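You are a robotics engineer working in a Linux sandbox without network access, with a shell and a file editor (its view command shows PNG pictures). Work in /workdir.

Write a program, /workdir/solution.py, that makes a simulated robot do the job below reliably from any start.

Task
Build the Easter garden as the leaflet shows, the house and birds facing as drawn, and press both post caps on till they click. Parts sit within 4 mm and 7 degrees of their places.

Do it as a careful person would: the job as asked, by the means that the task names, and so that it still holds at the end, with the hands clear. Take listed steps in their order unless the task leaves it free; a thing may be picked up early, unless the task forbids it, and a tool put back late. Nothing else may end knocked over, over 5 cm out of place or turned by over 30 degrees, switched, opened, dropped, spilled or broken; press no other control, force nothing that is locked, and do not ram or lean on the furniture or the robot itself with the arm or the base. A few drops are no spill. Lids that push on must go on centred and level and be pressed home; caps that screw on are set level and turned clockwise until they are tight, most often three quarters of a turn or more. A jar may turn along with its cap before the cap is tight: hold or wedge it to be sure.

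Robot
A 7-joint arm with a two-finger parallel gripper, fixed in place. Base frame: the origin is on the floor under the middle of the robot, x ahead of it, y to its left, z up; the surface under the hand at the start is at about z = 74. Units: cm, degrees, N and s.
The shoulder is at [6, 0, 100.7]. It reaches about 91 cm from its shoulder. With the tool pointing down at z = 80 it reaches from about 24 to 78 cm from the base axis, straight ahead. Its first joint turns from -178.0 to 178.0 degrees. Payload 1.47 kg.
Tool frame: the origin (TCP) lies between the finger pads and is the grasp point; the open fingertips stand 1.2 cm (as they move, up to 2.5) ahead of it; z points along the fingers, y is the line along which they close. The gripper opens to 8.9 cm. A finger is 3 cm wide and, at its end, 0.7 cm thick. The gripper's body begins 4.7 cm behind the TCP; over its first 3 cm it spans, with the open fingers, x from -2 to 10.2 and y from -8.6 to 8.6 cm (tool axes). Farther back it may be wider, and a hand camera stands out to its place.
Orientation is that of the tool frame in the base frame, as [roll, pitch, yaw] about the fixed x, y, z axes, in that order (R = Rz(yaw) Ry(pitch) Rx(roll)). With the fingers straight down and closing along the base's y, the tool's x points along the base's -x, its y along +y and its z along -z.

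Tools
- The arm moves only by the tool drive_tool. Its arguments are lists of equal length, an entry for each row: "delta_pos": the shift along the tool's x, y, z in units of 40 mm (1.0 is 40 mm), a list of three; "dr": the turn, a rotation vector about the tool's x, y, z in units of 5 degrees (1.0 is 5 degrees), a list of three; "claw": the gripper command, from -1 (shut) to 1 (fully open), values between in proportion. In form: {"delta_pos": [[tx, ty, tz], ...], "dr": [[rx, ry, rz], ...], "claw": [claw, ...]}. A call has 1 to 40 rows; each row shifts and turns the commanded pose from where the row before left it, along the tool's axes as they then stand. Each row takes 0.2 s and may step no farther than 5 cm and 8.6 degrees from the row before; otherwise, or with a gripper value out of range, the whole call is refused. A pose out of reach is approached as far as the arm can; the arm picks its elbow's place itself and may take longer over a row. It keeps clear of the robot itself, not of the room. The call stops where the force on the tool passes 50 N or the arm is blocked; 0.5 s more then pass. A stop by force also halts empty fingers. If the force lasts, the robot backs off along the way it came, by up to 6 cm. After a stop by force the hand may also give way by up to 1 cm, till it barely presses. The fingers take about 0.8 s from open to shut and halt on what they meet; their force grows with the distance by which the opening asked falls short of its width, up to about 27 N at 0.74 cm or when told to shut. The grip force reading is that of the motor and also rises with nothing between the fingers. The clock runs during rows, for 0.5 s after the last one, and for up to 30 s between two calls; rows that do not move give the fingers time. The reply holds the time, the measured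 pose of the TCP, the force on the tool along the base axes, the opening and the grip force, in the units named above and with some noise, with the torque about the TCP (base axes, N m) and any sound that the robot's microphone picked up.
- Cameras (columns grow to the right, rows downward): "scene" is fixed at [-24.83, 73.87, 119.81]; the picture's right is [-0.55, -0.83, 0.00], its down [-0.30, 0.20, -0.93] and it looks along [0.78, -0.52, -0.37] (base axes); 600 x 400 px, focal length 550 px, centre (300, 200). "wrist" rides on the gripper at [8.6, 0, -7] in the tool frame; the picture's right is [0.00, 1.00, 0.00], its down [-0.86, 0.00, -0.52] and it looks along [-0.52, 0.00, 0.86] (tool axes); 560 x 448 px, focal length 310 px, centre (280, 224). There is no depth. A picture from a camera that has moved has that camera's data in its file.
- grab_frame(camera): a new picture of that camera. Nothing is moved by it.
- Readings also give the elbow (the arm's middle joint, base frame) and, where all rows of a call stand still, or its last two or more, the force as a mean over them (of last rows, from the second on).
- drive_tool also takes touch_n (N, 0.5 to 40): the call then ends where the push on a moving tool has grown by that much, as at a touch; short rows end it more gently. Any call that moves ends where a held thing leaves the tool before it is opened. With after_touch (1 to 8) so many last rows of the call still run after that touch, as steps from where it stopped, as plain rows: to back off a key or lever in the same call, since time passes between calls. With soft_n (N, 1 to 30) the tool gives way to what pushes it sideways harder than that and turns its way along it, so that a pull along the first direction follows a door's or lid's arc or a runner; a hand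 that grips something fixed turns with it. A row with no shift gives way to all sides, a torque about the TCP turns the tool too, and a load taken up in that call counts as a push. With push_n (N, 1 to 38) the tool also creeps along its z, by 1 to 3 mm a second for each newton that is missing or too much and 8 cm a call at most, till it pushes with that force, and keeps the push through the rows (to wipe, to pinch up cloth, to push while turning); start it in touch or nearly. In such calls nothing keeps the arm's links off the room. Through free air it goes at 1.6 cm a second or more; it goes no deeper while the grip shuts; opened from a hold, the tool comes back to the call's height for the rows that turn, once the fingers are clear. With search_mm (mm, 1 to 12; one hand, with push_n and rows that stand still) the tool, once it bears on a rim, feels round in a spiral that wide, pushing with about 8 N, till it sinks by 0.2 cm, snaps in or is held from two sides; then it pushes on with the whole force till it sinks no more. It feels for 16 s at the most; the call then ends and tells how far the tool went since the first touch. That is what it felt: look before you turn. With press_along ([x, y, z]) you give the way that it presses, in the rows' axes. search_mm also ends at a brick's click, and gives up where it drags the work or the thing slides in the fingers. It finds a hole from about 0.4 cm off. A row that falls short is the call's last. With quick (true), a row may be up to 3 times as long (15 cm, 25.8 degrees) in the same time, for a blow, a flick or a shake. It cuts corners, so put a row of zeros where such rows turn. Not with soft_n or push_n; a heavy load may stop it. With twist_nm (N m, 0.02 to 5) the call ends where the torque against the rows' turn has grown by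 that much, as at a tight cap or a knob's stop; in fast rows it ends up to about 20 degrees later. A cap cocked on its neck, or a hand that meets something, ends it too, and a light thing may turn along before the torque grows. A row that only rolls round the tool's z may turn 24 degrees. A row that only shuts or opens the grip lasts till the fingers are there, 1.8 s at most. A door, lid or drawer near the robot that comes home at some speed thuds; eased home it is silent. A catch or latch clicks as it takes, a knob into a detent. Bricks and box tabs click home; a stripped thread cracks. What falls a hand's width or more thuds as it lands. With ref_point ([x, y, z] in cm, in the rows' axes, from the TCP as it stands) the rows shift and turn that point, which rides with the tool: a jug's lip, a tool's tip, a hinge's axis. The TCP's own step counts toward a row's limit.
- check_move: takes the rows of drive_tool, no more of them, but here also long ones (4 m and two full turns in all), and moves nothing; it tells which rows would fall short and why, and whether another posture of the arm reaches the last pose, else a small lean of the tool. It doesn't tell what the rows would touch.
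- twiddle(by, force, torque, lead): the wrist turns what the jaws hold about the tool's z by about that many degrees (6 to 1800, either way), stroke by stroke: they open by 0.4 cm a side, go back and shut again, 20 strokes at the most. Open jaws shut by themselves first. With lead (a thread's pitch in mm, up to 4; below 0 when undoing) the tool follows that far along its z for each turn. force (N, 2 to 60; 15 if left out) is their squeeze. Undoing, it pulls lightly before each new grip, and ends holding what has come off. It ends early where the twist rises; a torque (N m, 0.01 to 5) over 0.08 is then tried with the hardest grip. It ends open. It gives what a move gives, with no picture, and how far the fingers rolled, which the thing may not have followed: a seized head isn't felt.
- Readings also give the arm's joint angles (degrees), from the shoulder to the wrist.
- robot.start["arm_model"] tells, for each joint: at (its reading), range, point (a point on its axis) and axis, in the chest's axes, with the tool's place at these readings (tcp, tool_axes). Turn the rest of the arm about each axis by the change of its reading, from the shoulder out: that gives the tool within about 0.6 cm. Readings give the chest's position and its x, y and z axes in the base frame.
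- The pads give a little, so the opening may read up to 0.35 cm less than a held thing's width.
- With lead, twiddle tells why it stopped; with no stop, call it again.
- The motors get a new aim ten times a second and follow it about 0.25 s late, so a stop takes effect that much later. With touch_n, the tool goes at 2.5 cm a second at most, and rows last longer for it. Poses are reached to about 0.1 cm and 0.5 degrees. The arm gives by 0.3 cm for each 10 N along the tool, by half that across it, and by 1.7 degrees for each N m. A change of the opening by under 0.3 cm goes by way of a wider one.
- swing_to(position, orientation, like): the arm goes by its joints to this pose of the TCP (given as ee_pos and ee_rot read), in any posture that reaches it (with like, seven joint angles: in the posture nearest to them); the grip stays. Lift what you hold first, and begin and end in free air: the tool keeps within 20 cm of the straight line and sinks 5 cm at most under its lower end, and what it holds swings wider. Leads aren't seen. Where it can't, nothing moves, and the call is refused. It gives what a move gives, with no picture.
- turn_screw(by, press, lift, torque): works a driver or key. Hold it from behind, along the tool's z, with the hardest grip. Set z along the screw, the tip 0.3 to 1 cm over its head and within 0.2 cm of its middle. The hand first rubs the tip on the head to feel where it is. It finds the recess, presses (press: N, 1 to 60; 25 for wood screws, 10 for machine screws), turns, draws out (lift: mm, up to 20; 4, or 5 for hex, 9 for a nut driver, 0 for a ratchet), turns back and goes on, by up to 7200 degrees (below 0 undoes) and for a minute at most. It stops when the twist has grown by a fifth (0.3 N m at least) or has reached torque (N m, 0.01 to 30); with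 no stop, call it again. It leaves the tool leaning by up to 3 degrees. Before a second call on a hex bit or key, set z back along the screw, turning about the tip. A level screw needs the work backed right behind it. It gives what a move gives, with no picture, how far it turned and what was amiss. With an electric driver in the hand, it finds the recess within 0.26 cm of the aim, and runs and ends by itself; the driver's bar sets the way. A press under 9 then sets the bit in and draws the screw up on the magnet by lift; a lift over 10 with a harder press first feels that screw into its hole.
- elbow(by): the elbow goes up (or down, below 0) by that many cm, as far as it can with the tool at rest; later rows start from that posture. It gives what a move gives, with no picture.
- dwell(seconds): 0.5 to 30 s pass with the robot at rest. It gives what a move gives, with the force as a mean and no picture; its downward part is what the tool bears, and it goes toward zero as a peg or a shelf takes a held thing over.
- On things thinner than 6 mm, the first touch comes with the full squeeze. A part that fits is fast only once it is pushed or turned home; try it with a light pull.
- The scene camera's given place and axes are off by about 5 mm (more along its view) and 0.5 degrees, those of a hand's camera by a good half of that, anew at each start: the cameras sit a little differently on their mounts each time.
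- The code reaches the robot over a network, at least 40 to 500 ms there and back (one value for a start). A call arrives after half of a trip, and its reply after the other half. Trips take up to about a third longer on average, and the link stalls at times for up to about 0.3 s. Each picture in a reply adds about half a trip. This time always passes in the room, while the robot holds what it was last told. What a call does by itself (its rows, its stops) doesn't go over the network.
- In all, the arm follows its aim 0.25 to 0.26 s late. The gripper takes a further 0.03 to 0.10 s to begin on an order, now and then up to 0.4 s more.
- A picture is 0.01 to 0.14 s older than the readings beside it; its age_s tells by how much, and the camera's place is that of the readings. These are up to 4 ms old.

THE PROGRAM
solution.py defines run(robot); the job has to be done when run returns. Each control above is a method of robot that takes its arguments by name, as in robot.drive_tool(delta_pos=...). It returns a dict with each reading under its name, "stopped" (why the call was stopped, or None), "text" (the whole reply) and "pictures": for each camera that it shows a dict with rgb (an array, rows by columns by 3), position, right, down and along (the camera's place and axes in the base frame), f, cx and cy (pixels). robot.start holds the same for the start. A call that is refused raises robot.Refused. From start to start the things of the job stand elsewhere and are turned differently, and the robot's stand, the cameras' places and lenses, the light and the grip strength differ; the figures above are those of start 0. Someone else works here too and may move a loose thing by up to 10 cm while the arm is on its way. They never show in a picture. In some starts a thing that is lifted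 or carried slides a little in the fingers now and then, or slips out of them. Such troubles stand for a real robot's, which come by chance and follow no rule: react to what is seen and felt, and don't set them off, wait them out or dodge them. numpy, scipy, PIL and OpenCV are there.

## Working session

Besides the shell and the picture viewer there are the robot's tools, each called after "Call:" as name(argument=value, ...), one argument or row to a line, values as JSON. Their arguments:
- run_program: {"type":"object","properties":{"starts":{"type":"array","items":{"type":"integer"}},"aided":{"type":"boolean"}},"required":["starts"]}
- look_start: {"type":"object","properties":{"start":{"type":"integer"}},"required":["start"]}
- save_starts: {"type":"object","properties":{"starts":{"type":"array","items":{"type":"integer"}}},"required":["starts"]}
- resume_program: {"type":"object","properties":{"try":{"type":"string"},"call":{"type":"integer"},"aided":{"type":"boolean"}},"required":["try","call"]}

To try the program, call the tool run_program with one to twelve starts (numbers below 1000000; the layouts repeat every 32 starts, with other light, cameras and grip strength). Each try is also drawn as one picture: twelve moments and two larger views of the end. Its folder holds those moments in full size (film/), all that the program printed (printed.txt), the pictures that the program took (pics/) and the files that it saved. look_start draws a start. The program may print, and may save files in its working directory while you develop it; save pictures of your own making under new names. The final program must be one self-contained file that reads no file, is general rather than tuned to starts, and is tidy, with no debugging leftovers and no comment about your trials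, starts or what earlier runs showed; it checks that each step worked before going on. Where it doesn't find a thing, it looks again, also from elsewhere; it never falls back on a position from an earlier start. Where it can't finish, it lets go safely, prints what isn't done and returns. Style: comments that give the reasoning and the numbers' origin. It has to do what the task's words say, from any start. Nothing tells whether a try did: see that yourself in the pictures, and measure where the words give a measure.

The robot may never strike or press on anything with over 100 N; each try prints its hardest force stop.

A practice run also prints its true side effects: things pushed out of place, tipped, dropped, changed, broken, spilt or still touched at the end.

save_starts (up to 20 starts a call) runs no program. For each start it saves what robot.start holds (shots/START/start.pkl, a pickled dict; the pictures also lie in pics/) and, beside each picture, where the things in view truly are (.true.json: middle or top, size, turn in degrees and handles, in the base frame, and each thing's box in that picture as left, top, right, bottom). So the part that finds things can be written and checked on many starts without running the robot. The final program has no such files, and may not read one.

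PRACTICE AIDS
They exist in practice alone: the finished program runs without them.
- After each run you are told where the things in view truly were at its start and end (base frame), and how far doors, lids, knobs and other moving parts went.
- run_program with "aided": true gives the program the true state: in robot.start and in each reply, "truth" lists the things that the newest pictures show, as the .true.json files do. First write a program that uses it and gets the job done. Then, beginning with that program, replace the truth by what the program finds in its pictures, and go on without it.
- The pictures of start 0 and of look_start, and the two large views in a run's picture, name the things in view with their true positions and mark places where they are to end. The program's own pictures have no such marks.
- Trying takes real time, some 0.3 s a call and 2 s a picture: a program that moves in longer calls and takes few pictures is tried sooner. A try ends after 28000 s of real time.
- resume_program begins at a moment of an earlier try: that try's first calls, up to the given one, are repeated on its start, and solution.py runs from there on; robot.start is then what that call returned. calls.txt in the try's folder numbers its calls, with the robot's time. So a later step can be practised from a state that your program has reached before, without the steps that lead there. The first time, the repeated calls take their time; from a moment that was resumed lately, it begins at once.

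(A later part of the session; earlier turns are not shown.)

```bash
cd /workdir && cat src/e_find.py src/e_world.py
```

```text
# ---------------------------------------------------------------------------------------------
# Finding things by their paint
# ---------------------------------------------------------------------------------------------

TABLE_Z = 74.0  # from the robot's sheet; the plate's fit gives the exact height


def green_patches(view):
    """The picture's green patches, largest first, as outlines at the height of the plate's top."""
    hue, saturation, value = cv2.split(cv2.cvtColor(cv2.blur(view.rgb, (3, 3)), cv2.COLOR_RGB2HSV))
    green = ((hue > 38) & (hue < 78) & (saturation > 45) & (value > 35)).astype(np.uint8)
    contours, _ = cv2.findContours(cv2.morphologyEx(green, cv2.MORPH_OPEN, np.ones((3, 3))), cv2.RETR_EXTERNAL, cv2.CHAIN_APPROX_NONE)
    return [view.on_level(c[:, 0], TABLE_Z + MAT_THICKNESS + PLATE_TOP)[:, :2]
            for c in sorted(contours, key=cv2.contourArea, reverse=True)[:4] if cv2.contourArea(c) > 150]


def plate_in(view):
    """The plate's rough pose, if the picture shows all of it."""
    for patch in green_patches(view):
        corners = cv2.boxPoints(cv2.minAreaRect(patch.astype(np.float32)))
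        short, long = sorted(np.diff(corners[:3], axis=0), key=np.linalg.norm)
        if abs(np.linalg.norm(long) - 28) < 2.5 and abs(np.linalg.norm(short) - 15) < 2.5:
            poses = [pose((*corners.mean(0), TABLE_Z + MAT_THICKNESS), turn(UP, np.degrees(np.arctan2(long[1], long[0])) + half))
                     for half in (0, 180)]
            # The outline fits either way round; the holes tell the back from the front.
            fits = [fit(PLATE, T, [view], near(T, PLATE.middle, 1, (0.1, 0.1, 3)), (8, 5, 3, 2)) for T in poses]
            T, support = max(fits, key=lambda f: f[1])
            if support > 0.6:
                return T
    return None


# Hue (degrees) and saturation, the scatter along and across the saturation's direction, and the
# brightness as a multiple of the mat's with the scatter of its logarithm. The mat is taken as grey.
PAINTS = {
    "mat": (0, 0.0, 0.05, 0.04, 0.95, 0.40), "table": (35, 0.37, 0.06, 0.015, 2.3, 0.40),
    "wood": (35, 0.43, 0.06, 0.02, 2.2, 0.40), "green": (109, 0.53, 0.10, 0.025, 2.1, 0.40),
    "hole": (110, 0.40, 0.35, 0.30, 0.6, 0.60), "white": (44, 0.07, 0.05, 0.03, 2.9, 0.28),
    "cream": (42, 0.27, 0.04, 0.012, 2.6, 0.28), "brown": (25, 0.40, 0.08, 0.05, 0.8, 0.30),
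    "yellow": (45, 0.74, 0.09, 0.04, 2.5, 0.30), "orange": (22, 0.68, 0.11, 0.04, 1.9, 0.40),
    "red": (3, 0.68, 0.10, 0.025, 2.1, 0.35), "pink": (344, 0.38, 0.05, 0.03, 2.6, 0.30),
    "purple": (273, 0.40, 0.06, 0.035, 1.9, 0.35), "blue": (210, 0.50, 0.08, 0.035, 2.3, 0.35),
    "teal": (182, 0.52, 0.12, 0.05, 1.7, 0.35), "stem": (118, 0.41, 0.08, 0.04, 1.25, 0.35),
    "black": (40, 0.25, 0.25, 0.10, 0.6, 0.50), "glare": (37, 0.27, 0.06, 0.02, 3.8, 0.15),
}
ANY_PAINT = -2.5  # log density of a colour that nothing explains, on the scale of Evidence.likeness
SURE = 3.0  # no pixel counts for more than this, for or against


class Evidence:
    """How much better each pixel of a view suits a paint than what is known to be there."""

    def __init__(self, view, world, skip=()):
        self.view, self.cache = view, {}
        expected, blocked = self.sketch(world, skip)
        self.open = view.clear & ~blocked
        rgb = view.rgb / world.tint.astype(np.float32)
        hue, saturation, self.value = cv2.split(cv2.cvtColor(rgb, cv2.COLOR_RGB2HSV))
        self.chroma = cv2.polarToCart(saturation, hue, angleInDegrees=True)
        # Dark pixels are grainy, and a clipped channel bends the hue.
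        self.doubt = (1.5 / (self.value + 5)) ** 2 + np.float32(0.05 ** 2) * (view.rgb.max(2) > 248)
        levels = [self.value[::4, ::4][(expected == k)[::4, ::4] & self.open[::4, ::4]] / paint[4]
                  for k, paint in enumerate(PAINTS.values())]
        self.brightness = np.log((self.value + 1) / np.float32(np.median(np.concatenate(levels + [[55.0]]))))
        self.known = np.full(expected.shape, ANY_PAINT, np.float32)
        for k, paint in enumerate(PAINTS):
            # Beyond the table (255) lie the grey floor and the robot's stand; the table may shine.
            also = {"mat": 255, "white": 255, "glare": list(PAINTS).index("table")}.get(paint, k)
            where = (expected == k) | (expected == also)
            where = cv2.dilate(where.astype(np.uint8), np.ones((5, 5), np.uint8)) > 0
            self.known[where] = np.maximum(self.known[where], self.likeness(paint, where))

    def sketch(self, world, skip):
        """The paint that each pixel should show, by its index, and where the leaflet fills the picture."""
        view, index = self.view, list(PAINTS).index
        rows, columns = np.mgrid[1.5:view.size[1]:4, 1.5:view.size[0]:4]
        pixels = np.c_[columns.ravel(), rows.ravel()]
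        x, y, _ = apply(inv(world.kit), view.on_level(pixels, world.kit[2, 3])).T
        ground = np.where((abs(x) < 39) & (y > -7) & (y < 26), index("mat"), np.where(y > TABLE_FRONT, index("table"), 255))
        leaflet = np.zeros(len(pixels), bool)
        if world.leaflet.T is not None:
            leaflet = hidden([(LEAFLET, world.leaflet.T)], view.T[:3, 3], view.T[:3, 3] + 300 * view.rays(pixels))
        expected, blocked = (cv2.resize(a.astype(np.uint8).reshape(rows.shape), tuple(view.size), interpolation=cv2.INTER_NEAREST)
                             for a in (ground, leaflet))
        for model, T in world.shapes(world.mat, world.leaflet, *skip):
            eye = apply(inv(T), view.T[:3, 3])
            for solid in model.bulk + [s for s in model.solids if s.mark and s.middle @ eye > 0 or s.paint == "hole"]:
                points = apply(T, solid.points)
                if apply(inv(view.T), points)[:, 2].min() > 1:
                    cv2.fillConvexPoly(expected, cv2.convexHull(view.pixels(points).round().astype(np.int32)), index(solid.paint))
        return expected, cv2.dilate(blocked, np.ones((9, 9), np.uint8)) > 0

    def likeness(self, paint, where=...):
        """The log density of the pixels' colours under a paint, with long tails for glints and shadows."""
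        hue, saturation, along, across, level, spread = PAINTS[paint]
        c, s = float(np.cos(np.radians(hue))), float(np.sin(np.radians(hue)))
        a, b = self.chroma[0][where], self.chroma[1][where]
        along, across = along ** 2 + self.doubt[where], across ** 2 + self.doubt[where]
        off = (a * c + b * s - saturation) ** 2 / along + (b * c - a * s) ** 2 / across
        shade = ((self.brightness[where] - float(np.log(level))) / spread) ** 2
        return -4 * np.log1p(off / 6) - 2.5 * np.log1p(shade / 4) - 0.5 * np.log(along * across * spread ** 2) - 4.5

    def of(self, paint):
        if paint not in self.cache:
            self.cache[paint] = np.clip(self.likeness(paint) - self.known, -SURE, SURE) * self.open
        return self.cache[paint]


def spot(model, evidences, world, centre=None, within=np.inf):
    """Places where several views show the paint of the model's main solid in about its size, best first."""
    size = -model.core.distance(model.core.middle[None])[0]
    places, maps = [], []
    for evidence in evidences:
        view = evidence.view
        width = max(3, int(1.6 * max(size, 0.5) * view.f / max(view.T[2, 3] - world.kit[2, 3], 12))) | 1
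        inner, outer = (cv2.blur(evidence.of(model.core.paint), (k * width, k * width)) for k in (1, 5))
        maps.append(inner - np.maximum(outer, 0))
        smooth = cv2.GaussianBlur(inner, (0, 0), width / 3)
        rows, columns = np.nonzero((inner > 0.3) & (smooth >= cv2.dilate(smooth, np.ones((width, width), np.uint8))))
        best = np.argsort(-maps[-1][rows, columns])[:25]
        places += [view.on_level(np.c_[columns[best], rows[best]], world.kit[2, 3] + z) for z in np.arange(0, 8, 0.7)]
    places = np.vstack(places)
    x, y, _ = apply(inv(world.kit), places).T
    above = places[:, 2] - world.ground.at(places)
    keep = (abs(x) < 62) & (y > TABLE_FRONT - 3) & (y < 48) & (above > size - 0.6) & (above < model.core.middle[2] + 2.5)
    if centre is not None:
        keep &= np.linalg.norm(places - centre, axis=1) < within
    places, total, count = places[keep], -0.03 * abs(above[keep] - size), 0.5  # in doubt, it lies on the ground
    for evidence, merit in zip(evidences, maps):
        pixels = evidence.view.pixels(places)
        columns, rows = np.clip(pixels.round(), 0, evidence.view.size - 1).astype(int).T
        seen = evidence.view.shows(pixels) & evidence.open[rows, columns]
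        total, count = total + seen * np.maximum(merit[rows, columns], -1.5), count + seen
    merit, chosen = total / count ** 0.75, []
    for k in np.argsort(-merit):
        if merit[k] > 0.2 and all(np.linalg.norm(places[k] - other) > 1 + 1.5 * size for other in chosen):
            chosen.append(places[k])
    return chosen[:4]


def search_poses(model, place, evidences, world, rng):
    """Poses with the model's main solid near the place that cover its paints well, best first.

    Random turns each climb on their own, so that poses which look alike all stay in the race.
    """
    sides, points, solids, areas = model.aspects
    points, corners = points - np.float32(model.core.middle), np.float32(model.corners - model.core.middle)
    paints, paint_of = np.unique(model.paints[:-1], return_inverse=True)
    maps = [np.array([cv2.copyMakeBorder(cv2.blur(e.of(p), (3, 3)), 1, 1, 1, 1, cv2.BORDER_CONSTANT) for p in paints]) for e in evidences]

    def clearance(R, p):
        outer = corners @ np.float32(R.transpose(0, 2, 1)) + np.float32(p[:, None])
        return (outer[..., 2] - world.ground.at(outer)).min(1)

    def merits(R, p):
        total = -0.5 * areas.mean() * np.minimum(clearance(R, p) ** 2, 1)
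        for evidence, stack in zip(evidences, maps):
            view = evidence.view
            axes, eye = view.T[:3, :3], view.T[:3, 3]
            side = (((eye - p)[:, None] @ R)[:, 0] @ sides.T).argmax(1)
            seen = points[side] @ np.float32(R.transpose(0, 2, 1) @ axes) + np.float32((p - eye) @ axes)[:, None]
            at = np.clip(seen[..., :2] / np.maximum(seen[..., 2:], 0.5) * view.f + np.float32(view.centre + 1.5), 0, view.size + 1).astype(np.int32)
            total += areas[side] * stack[paint_of[solids[side]], at[..., 1], at[..., 0]].mean(1)
        return total

    R = Rotation.random(1500, rng).as_matrix()
    R[:120] = [turn(UP, 3 * k) for k in range(120)]
    p = place + rng.normal(0, 0.15, (len(R), 3))
    sight = unit(sum(unit(e.view.T[:3, 3] - place) for e in evidences) + 0.3 * UP)
    p[::2] -= np.outer(clearance(R[::2], p[::2]) / sight[2], sight)  # half of them start on the ground
    merit = merits(R, p)
    for kept, degrees, shift in [(200, 14, 0.35)] * 3 + [(90, 9, 0.2)] * 5 + [(40, 5, 0.1)] * 8:
        best = np.argsort(-merit)[:kept]
        R, p, merit = R[best], p[best], merit[best]
        for turning, shifting in ((1, 0.3), (0, 1), (0.6, 0.6)):
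            R1 = Rotation.from_rotvec(rng.normal(0, turning * np.radians(degrees), (kept, 3))).as_matrix() @ R
            p1 = p + rng.normal(0, shifting * shift, (kept, 3))
            merit1 = merits(R1, p1)
            better = merit1 > merit
            R[better], p[better], merit[better] = R1[better], p1[better], merit1[better]
    return [pose(p[k] - R[k] @ model.core.middle, R[k]) for k in np.argsort(-merit)]


def paint_merit(model, T, evidences, others=()):
    """The evidence summed over all that the views should show of the model, and that area (both in cm^2)."""
    total = area = 0.0
    for evidence in evidences:
        view = evidence.view
        eye, corners = view.T[:3, 3], view.pixels(apply(T, model.corners))
        low, high = np.maximum(corners.min(0) - 2, 0).astype(int), np.minimum(corners.max(0) + 3, view.size).astype(int)
        if (high <= low).any():
            continue
        scale = np.linalg.norm(apply(T, model.middle) - eye) / view.f
        step = max(1, int(0.035 * model.radius / scale))
        rows, columns = np.mgrid[low[1] // step * step:high[1]:step, low[0] // step * step:high[0]:step].reshape(2, -1)
        rays = view.rays(np.c_[columns, rows])
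        depth, solid = cast(model.solids, apply(inv(T), eye), rays @ T[:3, :3])
        seen = (solid >= 0) & evidence.open[rows, columns]
        seen[seen] = ~hidden(others, eye, eye + rays[seen] * depth[seen, None], 0.3)
        for k in np.unique(solid[seen]):
            here = seen & (solid == k)
            total += evidence.of(model.paints[k])[rows[here], columns[here]].sum() * (step * scale) ** 2
        area += seen.sum() * (step * scale) ** 2
    return total, area


def differ(model, T, other):
    """How far two poses of a model are apart (cm, degrees), leaving out turns that change nothing."""
    turned = angle(T[:3, 2], other[:3, 2]) if model.round else min(turn_size((T @ S)[:3, :3], other[:3, :3]) for S in model.symmetries)
    return np.linalg.norm(apply(T, model.middle) - apply(other, model.middle)), turned


class Sighting:
    """A pose fitted to some views, and how well their edges and paints bear it out."""

    def __init__(self, model, T, evidences, others, prior=None, reaches=(4, 2.5, 1.5)):
        prior = prior or near(T, model.middle, 0.5, 15)
        self.T, self.support = fit(model, T, [e.view for e in evidences], prior, reaches, others)
        paint, self.area = paint_merit(model, self.T, evidences, others)
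        self.paint = paint / max(self.area, 1e-6)
        self.merit = paint + SURE * self.support * self.area

    @property
    def holds(self):
        return self.support > 0.45 and self.paint > 0.3


def recognise(model, place, evidences, world, others, rng):
    """The best sighting of a model near a place."""
    evidences_there = [e for e in evidences if e.view.shows(e.view.pixels(place), -20)] or evidences
    guesses = []
    for T in search_poses(model, place, evidences_there, world, rng):
        if len(guesses) < 4 and all(differ(model, T, guess)[1] > 25 for guess in guesses):
            guesses.append(T)
    return plumbed(model, max((Sighting(model, T, evidences, others) for T in guesses), key=lambda s: s.merit), evidences, others)


def refine(model, best, evidences, others):
    """A beak, a door or a peg is too small to steer the search, so this tries the poses that differ only in those."""
    def turned(R):
        return best.T @ pose(model.core.middle) @ pose(R=R) @ pose(-model.core.middle)

    tumbled = [turned(R) for R in Rotation.create_group("O").as_matrix() if R[2, 2] < 0.5]
    tumbled.sort(key=lambda T: -paint_merit(model, T, evidences, others)[0])
    best = max([best] + [Sighting(model, T, evidences, others) for T in tumbled[:4]], key=lambda s: s.merit)
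    spun = [] if model.round else [turned(turn(UP, a)) for a in np.arange(22.5, 360 / len(model.symmetries) - 1, 22.5)]
    best = max([best] + [Sighting(model, T, evidences, others) for T in spun], key=lambda s: s.merit)
    return plumbed(model, Sighting(model, best.T, evidences, others, reaches=(2, 1.5, 1.5)), evidences, others)


def plumbed(model, sighting, evidences, others):
    """A part that stands on level ground is plumb, which the pictures of a round one hardly tell."""
    if angle(sighting.T[:3, 2], UP) > 12:
        return sighting
    R = turn_between(sighting.T[:3, 2], UP) @ sighting.T[:3, :3]
    T = pose(apply(sighting.T, model.middle) - R @ model.middle, R)
    plumb = Sighting(model, T, evidences, others, near(T, model.middle, 0.5, (0.01, 0.01, 15)), (2.5, 1.5))
    return plumb if plumb.merit > sighting.merit - 0.12 * sighting.area else sighting


def in_fingers(model, held, view):
    """A held part's pose in the tool's frame, as the view shows it; it was `held` before."""
    tool, T = view.tool, view.tool @ held
    pinch = tool @ pose((0, 0, fingertip(view.gap) - 1))
    centre, sight = apply(inv(T), pinch[:3, 3]), unit(apply(T, model.middle) - view.T[:3, 3])
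    across = unit(np.cross(tool[:3, 1], sight))
    axes = np.array([across, tool[:3, 1], np.cross(across, tool[:3, 1])]).T

    def fitted(guess, shift, degrees):
        return fit(model, guess, [view], near(guess, centre, (shift, 0.02, 0.02), degrees, axes))

    best, support = fitted(T, 0.04, 1.2)
    down = tool[:3, 1] * tool[2, 1] - UP
    slides = [(shifted(pinch @ pose(R=turn(Y_AXIS, a)) @ inv(pinch) @ T, drop * down), abs(a) / 30 + abs(drop))
              for a in (0, -8, 8, -20, 20) for drop in (-0.3, 0, 0.4, 0.8)]
    for guess, size in slides:
        slid, merit = fitted(guess, 0.15, (1.2, 4, 1.2))
        if merit - 0.12 - 0.05 * size > support:
            best, support = slid, merit - 0.12 - 0.05 * size
    if model in (CHICK, EGG):
        spun = [fitted(best @ pose(R=turn(UP, a)), 0.04, 3) for a in range(-42, 46, 6)]
        best = max(spun, key=lambda f: f[1])[0]
    return inv(tool) @ best


def find_leaflet(evidences, world, rng):
    """The pose at which the leaflet's face covers what isn't table, and the ground before it is bare."""
    face = [(x, 0.5 + 0.44 * up, 0.9 * up) for x in (-20.3, -14, -7, 0, 7, 14, 20.3) for up in (0.2, 1, 3, 8)]
    bare = [(x, -0.6, 0) for x in np.linspace(-20, 20, 14)] + [(x, y, 0) for x in (-21.8, 21.8, -24, 24) for y in (0, 0.5, 1)]
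    points, sign = np.array(face + bare), np.r_[np.ones(len(face)), -np.ones(len(bare))]
    maps = [cv2.blur(np.where(e.known == ANY_PAINT, SURE, e.of("white")) * e.open, (3, 3)) for e in evidences]
    tries = rng.uniform((-25, 22, -25), (25, 45, 25), (6000, 3))
    for spread in (1.5, 1, 0.6, 0.3, 0.15):
        turns = Rotation.from_rotvec(np.outer(np.radians(tries[:, 2]), UP)).as_matrix()
        placed = apply(world.kit, points @ turns.transpose(0, 2, 1) + np.c_[tries[:, :2], np.full(len(tries), -MAT_THICKNESS)][:, None])
        merit = 0.0
        for evidence, strange in zip(evidences, maps):
            pixels = evidence.view.pixels(placed)
            at = np.clip(pixels.round(), 0, evidence.view.size - 1).astype(int)
            merit = merit + (strange[at[..., 1], at[..., 0]] * evidence.view.shows(pixels)) @ sign
        best = tries[np.argsort(-merit)[:20]]
        tries = np.repeat(best, 40, 0) + rng.normal(0, spread, (800, 3))
    return world.kit @ pose((*best[0, :2], -MAT_THICKNESS), turn(UP, best[0, 2]))


# ---------------------------------------------------------------------------------------------
# What is known about the table
# ---------------------------------------------------------------------------------------------

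class Thing:
    """Something on the table. T is None while its place is unknown or it is in the hand."""

    def __init__(self, name, model, T=None, carrier=None):
        self.name, self.model, self.T = name, model, T
        self.carrier = carrier  # the plate or the holders, if it stands in one of their holes
        self.shunned = []  # the tool's poses at grasps that failed


class Seat:
    """A pose for a part on a carrier, how deep the part goes in there, and a cost for choosing it."""

    def __init__(self, carrier, on_carrier, depth=0.0, cost=0.0):
        self.carrier, self.on_carrier, self.depth, self.cost = carrier, on_carrier, depth, cost

    @property
    def T(self):
        return self.carrier.T @ self.on_carrier


class Relief:
    """The height of everything on the table, on a grid in the kit's frame."""

    CELL = 0.1
    LOW, HIGH = np.array([-70.0, -25.0]), np.array([70.0, 65.0])

    def __init__(self, kit, shapes, floor=-MAT_THICKNESS):
        self.from_base, self.wider = inv(kit), {}
        self.size = ((self.HIGH - self.LOW) / self.CELL).round().astype(int)
        self.heights = np.full(self.size, kit[2, 3] + floor, np.float32)
        for model, T in shapes:
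            for solid in model.bulk:
                self.add(solid, self.from_base @ T, kit[2, 3])

    def add(self, solid, T, base):
        cells = (apply(T, solid.points)[:, :2] - self.LOW) / self.CELL
        low, high = np.clip([np.floor(cells.min(0)), np.ceil(cells.max(0)) + 1], 0, self.size).astype(int)
        if (high <= low).any():
            return
        covered = np.zeros(high - low, np.uint8)
        cv2.fillConvexPoly(covered, cv2.convexHull((16 * (cells - low)[:, ::-1]).round().astype(np.int32)), 1, shift=4)
        i, j = np.array(np.nonzero(covered)) + low[:, None]
        normals = solid.planes[:, :3] @ T[:3, :3].T
        upper = normals[:, 2] > 0.1
        normals, offsets = normals[upper], solid.planes[upper, 3] - normals[upper] @ T[:3, 3]
        top = (-((np.c_[i, j] * self.CELL + self.LOW) @ normals[:, :2].T + offsets) / normals[:, 2]).min(1)
        self.heights[i, j] = np.maximum(self.heights[i, j], top + base)

    def at(self, points, margin=0.0):
        """The greatest height within `margin` of each point."""
        pooled = 5 if margin > 1 else 1  # wide margins make do with a coarser grid
        if margin not in self.wider:
            heights = cv2.dilate(self.heights, np.ones((pooled, pooled), np.uint8))[::pooled, ::pooled]
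            width = 2 * round(margin / (pooled * self.CELL)) + 1
            self.wider[margin] = cv2.dilate(heights, cv2.getStructuringElement(cv2.MORPH_ELLIPSE, (width, width)))
        cells = points @ np.float32(self.from_base[:2, :3].T) + np.float32(self.from_base[:2, 3] - self.LOW)
        cells = np.clip(cells / (pooled * self.CELL) + 0.5, 0, np.float32(self.size // pooled - 1)).astype(np.int32)
        return self.wider[margin][cells[..., 0], cells[..., 1]]


class World:
    """The kit as it comes: posts and pickets in their racks, the rail on its rests, the rest loose."""

    def __init__(self, plate, views):
        kit = plate @ inv(PLATE_AT)
        self.mat, self.holders = Thing("mat", MAT, kit), Thing("holders", HOLDERS, kit)
        self.plate, self.leaflet = Thing("plate", PLATE, plate), Thing("leaflet", LEAFLET)
        self.parts = [Thing(NAMES[model], model, kit @ pose((*at, z)), self.holders) for model, places, z in (
            (POST, RACKED_POSTS, HOLDER_TOP - PEG), (PICKET, RACKED_PICKETS, HOLDER_TOP - SOCKET),
            (RAIL, [(0, 0)], RAIL_REST)) for at in places]
        # Large and plain parts come first: once found, they no longer pass for others.
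        self.parts += [Thing(NAMES[model], model) for model in (ROOF, HOUSE, HEN, CHICK, CHICK, EGG, CAP, CAP, *TULIPS.values())]
        self.ground = Relief(kit, self.shapes(*self.parts))
        # The mat is grey, so its colour in the pictures is the tint of the light and the camera.
        bare = apply(kit, box(np.arange(-37.0, 38), (-5, -3, 3, 24.5), (0,)))
        seen = np.vstack([view.rgb[tuple(pixels[view.shows(pixels)].astype(int).T[::-1])]
                          for view in views for pixels in [view.pixels(bare)]])
        self.tint = np.median(seen / (seen.mean(1, keepdims=True) + 1e-3), axis=0)

    @property
    def kit(self):
        return self.holders.T

    def things(self, *skip):
        return [t for t in (self.mat, self.holders, self.plate, self.leaflet, *self.parts) if t.T is not None and t not in skip]

    def shapes(self, *skip):
        return [(t.model, t.T) for t in self.things(*skip)]

    def screens(self, *skip):
        """The shapes that can hide something."""
        return self.shapes(self.mat, *skip)

    def relief(self, *skip):
        return Relief(self.kit, self.shapes(*skip))

    def shift(self, carrier, T):
        """Puts the plate or the holders at T, with all that stands in them."""
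        change = T @ inv(carrier.T)
        for thing in self.things():
            if carrier in (thing, thing.carrier) or (thing is self.mat and carrier is self.holders):
                thing.T = change @ thing.T
        self.ground = self.relief(self.leaflet, *self.parts)
```

```bash
cd /workdir && cat src/f_arm.py src/g_plan.py
```

```text
# ---------------------------------------------------------------------------------------------
# Moving the arm
# ---------------------------------------------------------------------------------------------

class Arm:
    """The robot's controls in terms of poses. Rows add to the commanded pose, so that is kept as `aim`."""

    WIDEST = 8.88
    GIVE = np.array([0.015, 0.015, 0.03])  # cm per N across and along the tool

    def __init__(self, robot):
        self.robot, self.kinematics = robot, Kinematics(robot.start)
        self.read(robot.start)
        self.aim, self.asked_gap, self.mount = self.T, self.gap, np.eye(4)
        self.camera = inv(self.T) @ camera_pose(robot.start["pictures"]["wrist"])

    def read(self, reply):
        self.T = pose(reply["ee_pos"], Rotation.from_euler("xyz", reply["ee_rot"], degrees=True).as_matrix())
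        self.q, self.force = np.array(reply["joint angles"], float), np.array(reply["force"], float)
        self.gap, self.squeeze = reply["finger_gap"], reply["grasp_force"]
        self.stopped, self.text = reply["stopped"], reply["text"]

    def swing(self, T, q):
        self.read(self.robot.swing_to(position=T[:3, 3].tolist(), like=q.tolist(),
                                      orientation=Rotation.from_matrix(T[:3, :3]).as_euler("xyz", degrees=True).tolist()))
        self.aim = self.T if self.stopped else T

    def drive(self, shifts, turns, **options):
        """Rows in cm and degrees."""
        claw = float(np.clip(2 * self.asked_gap / self.WIDEST - 1, -1, 1))
        self.read(self.robot.drive_tool(delta_pos=(np.array(shifts) / 4).tolist(), dr=(np.array(turns) / 5).tolist(),
                                        claw=[claw] * len(shifts), **options))
        if self.stopped or "push_n" in options:
            load = self.force @ self.T[:3, :3] * (np.linalg.norm(self.force) > 3)
            self.aim = self.T @ pose(-self.GIVE * load)

    def line(self, T, step=1.5, **options):
        """Goes straight to T in rows of `step` cm (0.2 s each)."""
        move = inv(self.aim) @ T
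        twist = Rotation.from_matrix(move[:3, :3]).as_rotvec()
        rows = int(np.clip(np.ceil(max(np.linalg.norm(move[:3, 3]) / step, np.degrees(np.linalg.norm(twist)) / 4)), 1, 40))
        shifts = Rotation.from_rotvec(np.outer(np.arange(rows), -twist / rows)).apply(move[:3, 3] / rows)
        self.aim = T
        self.drive(shifts, [np.degrees(twist) / rows] * rows, **options)

    def stay(self, rows, **options):
        self.drive(np.zeros((rows, 3)), np.zeros((rows, 3)), **options)

    def set_gap(self, gap):
        self.asked_gap = min(gap, self.WIDEST)
        self.stay(1)

    def look(self):
        """The arm never quite rests, so the tool's pose is taken anew from the picture's."""
        picture = self.robot.grab_frame(camera="wrist")["pictures"]["wrist"]
        self.T = camera_pose(picture) @ inv(self.camera)
        return View(picture, self.mount, self.T, self.gap)

    def looking(self, target, along, distance, top, lift=0.0):
        """The tool's pose for the camera to look at the target, the picture's top toward `top`.

        `lift` (degrees) puts the target above the picture's middle, away from the fingers.
        """
        right = unit(np.cross(along, top))
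        axes = np.array([right, np.cross(along, right), along]).T @ turn(X_AXIS, -lift)
        return pose(target - distance * along, axes) @ inv(self.camera)


# ---------------------------------------------------------------------------------------------
# Planning: room for the hand, routes, viewpoints and grasps
# ---------------------------------------------------------------------------------------------

# Points on a finger and on its knuckle: along the tool's x, outward from the pad, back from the tip.
FINGER = np.array([(x, out, back) for x in np.linspace(-1.5, 1.5, 5)
                   for back, thick in ((0, 0.72), (0.6, 0.9), (1.2, 1.1), (1.9, 1.3), (2.7, 1.4), (3.5, 1.45), (4.3, 1.5))
                   for out in (0, thick)])
KNUCKLE = np.array([(x, out, back) for x in (-1.8, -0.6, 0.6, 1.8)
                    for out, back in ((1, 4.4), (2, 4.4), (2.8, 5.2), (3.6, 6.2), (4.2, 7.4), (4.2, 8.6))])
# Points on the rest of the hand, from the robot's sheet and the scene camera's pictures.
HAND = np.vstack([box((-2.1, 0, 2.1), np.linspace(-5, 5, 7), (-4.7,)),
                  *[box((-half, half), np.linspace(-5, 5, 6), (z,)) for half, z in ((2.6, -7), (3.4, -9.5), (3.9, -12), (3.9, -15))],
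                  lathe([(4.5, -18), (4.8, -21), (5, -24), (5, -28)], sides=10),
                  box((-6, -4), (-1.8, 0, 1.8), (-8, -10.3, -12.5)),  # the block on the back of the hand
                  box((7, 9, 11), (-1.6, 0, 1.6), (-6.2, -10)), box((5.5,), (0,), (-10.5,))])  # the camera
CAMERA_PLACE = np.array([8.6, 0, -7])


def both_sides(points, gaps):
    """Finger points in the tool's frame for each of the gaps."""
    gaps = np.reshape(gaps, (-1, 1))
    x, y, z = np.broadcast_arrays(points[:, 0], gaps / 2 + points[:, 1], fingertip(gaps) - points[:, 2])
    return np.concatenate([np.stack([x, y, z], -1), np.stack([x, -y, z], -1)], 1)


def carried(tools, points):
    return np.float32(points) @ np.float32(tools[:, :3, :3].transpose(0, 2, 1)) + np.float32(tools[:, None, :3, 3])


def headroom(relief, tools, points, margin):
    """For each tool pose, how high the lowest of the points stays over all that is within `margin` of it."""
    placed = carried(tools, points)
    return (placed[..., 2] - relief.at(placed, margin)).min(1)


def raised(relief, tool, load):
    """The tool's pose, lifted until all the points that ride with it are well clear of everything."""
    return shifted(tool, max(0.0, 2.0 - headroom(relief, tool[None], load, 2.0)[0]) * UP)


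def room(relief, tools, gaps):
    """The free width (cm, in steps) beside the fingers at each tool pose; below 0 where the hand doesn't fit."""
    free, gaps = np.full(len(tools), -1.0), np.broadcast_to(gaps, len(tools))
    left = np.nonzero(headroom(relief, tools, HAND, 1.2) > 0.6)[0]
    left = left[headroom(relief, tools[left], both_sides(KNUCKLE, gaps[left]), 0.5) > 0.3]
    for margin in (0.0, 0.2, 0.4, 0.7):
        left = left[headroom(relief, tools[left], both_sides(FINGER, gaps[left]), margin) > 0.1]
        free[left] = margin
        if margin == 0.2:  # more counts only where the rest of the hand has room to spare as well
            left = left[headroom(relief, tools[left], HAND, 2.0) > 1.0]
    return free


def cramp(free):
    """The cost of so little room."""
    return np.interp(free, (0, 0.2, 0.4, 0.7), (6, 2.5, 0.8, 0))


def along_tool(tools, distance):
    moved = np.array(tools)
    moved[..., :3, 3] += np.reshape(distance, np.shape(distance) + (1,)) * moved[..., :3, 2]
    return moved


def approach_to(tools):
    """The hand comes straight down by 3 cm, and goes the last 3 cm along the fingers."""
    above = along_tool(tools, -3.0)
    above[..., 2, 3] += 3
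    return above


class Router:
    """Postures and swings that keep the arm, the hand and what it holds off everything."""

    def __init__(self, kinematics):
        self.kinematics = kinematics

    def arm_clear(self, relief, q):
        """Whether the wrist and forearm stay off the table's things, and the hand off the robot."""
        tools, joints, _ = self.kinematics.forward(q)
        wrist, elbow, shoulder = joints[:, 5], joints[:, 3], self.kinematics.shoulder
        links = np.stack([wrist, 0.7 * wrist + 0.3 * elbow, 0.4 * wrist + 0.6 * elbow], 1)
        clear = (links[..., 2] - relief.at(links, 6.0)).min(1) > 6  # these links are up to 6 cm in radius
        hand = np.concatenate([carried(tools, HAND[::3]), wrist[:, None]], 1)
        for a, b, radius in ((shoulder - 30 * UP, shoulder, 12.0), (shoulder, elbow, 12.0), (elbow, links[:, 1], 7.0)):
            a, b = (np.broadcast_to(end, wrist.shape)[:, None] for end in (a, b))
            share = np.clip(((hand - a) * (b - a)).sum(-1) / ((b - a) ** 2).sum(-1), 0, 1)
            clear &= np.linalg.norm(hand - a - share[..., None] * (b - a), axis=-1).min(1) > radius
        return clear

    def postures(self, relief, tools, seeds=None):
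        q, reached = self.kinematics.inverse(tools, seeds)
        return q, reached & self.arm_clear(relief, q)

    def in_reach(self, tools):
        """A quick first test: the flange's place lies in the shell that the arm can reach."""
        distance = np.linalg.norm(along_tool(tools, -24.7)[..., :3, 3] - self.kinematics.shoulder, axis=-1)
        return (distance > 17) & (distance < 73)

    def route(self, relief, q0, T0, T1, load, least=0):
        """A pose over T0 and the swings from there to one over T1, or None. `load` holds all points that ride with the tool.

        A swing goes straight in the joints and may sag, so it is tried ever higher and in more pieces.
        """
        for extra, pieces in itertools.product((0, 3, 7, 12, 20)[least:], (1, 2, 4)):
            ends = [shifted(raised(relief, T, load), extra * UP) for T in (T0, T1)]
            (qa,), start_ok = self.kinematics.inverse(ends[0], q0)
            (qb,), end_ok = self.postures(relief, ends[1])
            if not (start_ok[0] and end_ok[0]):
                continue
            share = np.linspace(0, 1, pieces + 1)[1:-1, None]
            q = qa + share * (qb - qa)
            between = self.kinematics.forward(q)[0]
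            between[:, 2, 3] = np.maximum(between[:, 2, 3], max(ends[0][2, 3], ends[1][2, 3]))
            q, reached = self.kinematics.inverse(between, q) if len(q) else (q, np.ones(0, bool))
            q = np.vstack([qa, q, qb])
            path = np.vstack([np.linspace(a, b, 4 + int(np.abs(b - a).max() / 3)) for a, b in zip(q, q[1:])])
            tools = self.kinematics.forward(path)[0]
            level = tools[:, 2, 3].min() > min(ends[0][2, 3], ends[1][2, 3]) - 3
            if reached.all() and level and headroom(relief, tools, load, 1.5).min() > 1.2 and self.arm_clear(relief, path).all():
                return ends[0], list(zip([*between, ends[1]], q[1:]))
        return None

    def viewpoints(self, arm, relief, screens, points, load, distances, count, slant):
        """Tool poses from which the camera sees the points well, from sides as far apart as may be."""
        target = points.mean(0)
        outward = unit((target - self.kinematics.shoulder) * [1, 1, 0])
        sights = [-UP] + [turn(UP, a) @ outward * np.sin(s) - UP * np.cos(s) for s in np.radians([20, 35, 50]) for a in range(0, 360, 30)]
        tools, along, cost = [], [], []
        for sight, (rank, distance) in itertools.product(sights, enumerate(distances)):
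            covered = hidden(screens, target - distance * sight, points, 0.3).mean()
            for a in range(0, 360, 90):
                tools.append(arm.looking(target, sight, distance, turn(UP, a) @ outward, 10))
                along.append(sight)
                cost.append(8 * covered + 1.5 * rank + ((angle(sight, -UP) - slant) / 25) ** 2)
        tools, along, cost = np.array(tools), np.array(along), np.array(cost)
        keep = self.in_reach(tools) & (headroom(relief, tools, load, 2.0) > 2)
        if not keep.any():
            return []
        tools, along, cost = tools[keep], along[keep], cost[keep]
        q, good = self.postures(relief, tools)
        cost, chosen, last = np.where(good, cost + strain_of(q), np.inf), [], arm.q
        while len(chosen) < count and np.isfinite(cost.min()):
            best = (cost + np.abs(q - last).max(1) / 90).argmin()
            chosen.append(tools[best])
            apart, last = angle(along, along[best]), q[best]
            cost = np.where(apart < 10, np.inf, cost + 8 * np.maximum(0, 1 - apart / 55))
        return chosen


# Where the fingers may close on each part: the point midway between the pads, the closing
# direction (None: any way across the part's axis), the width there, and a cost for lesser holds.
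HOLDS = {
    POST: [((0, 0, z), axis, 1.6, cost) for z, cost in ((3.2, 0), (4.0, 0.3)) for axis in (X_AXIS, Y_AXIS)],
    PICKET: [((0, y, z), axis, width, cost) for z in (4.2, 5.6)
             for y, axis, width, cost in ((0, Y_AXIS, 0.5, 0), (-0.24, X_AXIS, 1.8, 0.5), (0.24, X_AXIS, 1.8, 0.5))],
    RAIL: [((x, 0, z), Y_AXIS, 1.7, abs(x) / 3) for x in (0, -3.4, 3.4) for z in (0.25, 0.55)] + [((0, 0, 0.4), UP, 0.8, 3)],
    CAP: [((0, 0, 0.95), None, 2.02, 0)],
    HOUSE: [((0, 0, z), axis, width, 0) for z in (3.4, 4.6) for axis, width in ((X_AXIS, 4.8), (Y_AXIS, 4.0))],
    ROOF: [((0, 0, 1.2), Y_AXIS, 4.8, 0), ((0, 0, 0.2), X_AXIS, 6.2, 3)],
    HEN: [((0, 0, 2.75), Y_AXIS, 2.6, 0), ((0.18, 0, 4.6), X_AXIS, 4.88, 3), ((0, 0, 2.75), X_AXIS, 3.98, 3)],
    CHICK: [((0, 0, 2.28), None, 2.9, 0)],
    EGG: [((0, 0, 2.49), None, 2.6, 0)],
    **{tulip: [((0, 0, 6.0), None, 2.15, 0), ((0, 0, 3.2), None, 0.6, 1)] for tulip in TULIPS.values()},
}
# Flat pads don't square a round body, so the camera has to see how its peg or stem stands.
FOOT_IN_SIGHT = {CHICK: 1.0, EGG: 2.0, **{tulip: 0.4 for tulip in TULIPS.values()}}


class Grasps:
    """Ways to hold a part: the tool's poses in its frame, the fingers' gap when shut and open, and costs.

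    `blind` is a further cost, for setting the part into a hole when the camera can't see its foot.
    """

    PLAY = 0.4  # cm between each open finger and the part
    # Where the hold lies on the pads: from their middle line and back from the tip. The corners reach flat things.
    ON_PADS = [*itertools.product((-0.9, -0.45, 0, 0.45, 0.9), (0.4, 0.6, 0.9, 1.4, 2.2)), (-1.25, 0.25), (1.25, 0.25)]

    def __init__(self, tools, width, opening, cost, blind=0.0):
        self.tools, self.width, self.opening, self.cost, self.blind = map(np.array, (tools, width, opening, cost, blind))

    @classmethod
    def on(cls, model, T):
        """All that suit a part which lies as it does at T."""
        up = T[2, :3]
        found = []
        for centre, axis, width, cost in HOLDS[model]:
            if axis is not None:
                axes = [axis, -axis]
            else:  # a standing part is taken from any side, a lying one with the fingers about level
                level = unit(np.cross(UP, up) + 1e-6 * X_AXIS)
                axes = [turn(UP, a) @ level for a in (np.arange(0, 360, 15) if abs(up[2]) > 0.8 else (0, 20, -20, 180, 160, 200))]
            for y in (a for a in axes if abs(a @ up) < 0.65):
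                down = unit(y * (y @ up) - up)
                found += [(*centre, *y, *down, lean, *on_pads, width, cost) for lean in range(-70, 71, 10) for on_pads in cls.ON_PADS]
        found = np.reshape(found, (-1, 14))
        centre, y, down, (lean, x, depth, width, cost) = found[:, :3], found[:, 3:6], found[:, 6:9], found[:, 9:].T
        z = down * np.cos(np.radians(lean))[:, None] + np.cross(y, down) * np.sin(np.radians(lean))[:, None]
        tools = np.tile(np.eye(4), (len(found), 1, 1))
        tools[:, :3, :3] = np.stack([np.cross(y, z), y, z], -1)
        tip = fingertip(width)
        tools[:, :3, 3] = centre - x[:, None] * tools[:, :3, 0] - (tip - depth)[:, None] * z
        seen = (np.float32(model.skin) - np.float32(tools[:, None, :3, 3])) @ np.float32(tools[:, :3, :3])
        ahead, aside = seen[..., 2] - np.float32(tip[:, None]), np.abs(seen[..., 0])
        pinched, passed = ((np.abs(seen[..., 1]) * ((aside < 1.5 + slack) & (ahead < slack))).max(1) for slack in (0.15, 0.4))
        # Nothing wider than the hold may come between the pads, and nothing may reach the palm.
        fits = (pinched < width / 2 + 0.09) & (np.where(aside < 12, seen[..., 2], 0).min(1) > -3.9)
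        opening = np.minimum(2 * (np.maximum(passed, width / 2) + cls.PLAY), Arm.WIDEST)
        cost = cost + 1.2 * x ** 2 + np.interp(depth, (0.25, 0.4, 0.6, 0.9, 1.4, 2.2), (9, 4, 1.2, 0.3, 0, 0.1))
        sight = angle(tools[:, :3, :3] @ CAMERA_PLACE + tools[:, :3, 3], UP)
        blind = FOOT_IN_SIGHT.get(model, 0) * np.interp(sight, (30, 45, 55), (6, 2, 0))
        return cls(tools[fits], width[fits], opening[fits], cost[fits], blind[fits])

    def costs_at(self, relief, router, T, among, lean_weight):
        """What it costs to have the hand at each grasp with the part at T (inf where it can't be)."""
        cost = np.full(len(self.tools), np.inf)
        tools = T @ self.tools
        lean = angle(tools[:, :3, 2], -UP)
        among = np.nonzero(among & (lean < 85) & router.in_reach(tools))[0]
        free = room(relief, tools[among], self.opening[among])
        for back, gaps in ((0, self.width), (1.5, self.opening), (3, self.opening)):
            among, free = among[free >= 0], free[free >= 0]
            free = np.minimum(free, room(relief, along_tool(tools[among], -back), gaps[among]))
        cost[among[free >= 0]] = (cramp(free) + lean_weight * (lean[among] / 45) ** 2)[free >= 0]
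        return cost


class Move:
    """A grasp and the seat to which it takes the part."""

    def __init__(self, grasps, k, seat, cost):
        self.tool, self.width, self.opening = grasps.tools[k], grasps.width[k], grasps.opening[k]
        self.seat, self.cost = seat, cost


def plan_move(grasps, T, seats, relief, router):
    """The cheapest move of a part from T (None: it is in the hand) to one of the seats, or None."""
    picking = grasps.cost + (0 if T is None else grasps.costs_at(relief, router, T, np.isfinite(grasps.cost), 0.7))
    if not seats or not np.isfinite(picking).any():
        return None
    goals = np.array([seat.T for seat in seats])
    costs = np.array([picking + seat.cost + grasps.blind * (seat.depth > 0)
                      + grasps.costs_at(relief, router, seat.T, np.isfinite(picking), 1.5) for seat in seats])
    order = np.argsort(costs, axis=None)[:np.isfinite(costs).sum()]
    which, ks = np.unravel_index(order, costs.shape)
    # Grasps that differ only in where they meet the pads stand or fall together, so keep the best of each.
    _, first = np.unique(np.c_[which, grasps.tools[ks, :3, :3].reshape(-1, 9).round(2)], axis=0, return_index=True)
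    first = np.sort(first)[:900]
    for batch in np.array_split(first, len(first) // 100 + 1) if len(first) else ():
        ends = [goals[which[batch]]] if T is None else [T, goals[which[batch]]]
        tools = np.vstack([end @ grasps.tools[ks[batch]] for end in ends])
        q, good = router.postures(relief, approach_to(tools))
        q, reached = router.postures(relief, tools, q)
        strain = np.where(good & reached, strain_of(q), np.inf).reshape(len(ends), -1).sum(0)
        total = costs[which[batch], ks[batch]] + strain
        if np.isfinite(total.min()):
            best = batch[total.argmin()]
            return Move(grasps, ks[best], seats[which[best]], total.min())
    return None


def strain_of(q):
    """A cost for postures that are twisted, folded tight or nearly stretched, where small moves go badly."""
    return ((q[:, 2] / 60) ** 2 + 0.3 * (q[:, 4] / 90) ** 2 + 0.3 * (q[:, 6] / 160) ** 4
            + (np.maximum(q[:, 3] - 155, 0) / 10) ** 2 + (np.maximum(45 - q[:, 3], 0) / 15) ** 2)
```

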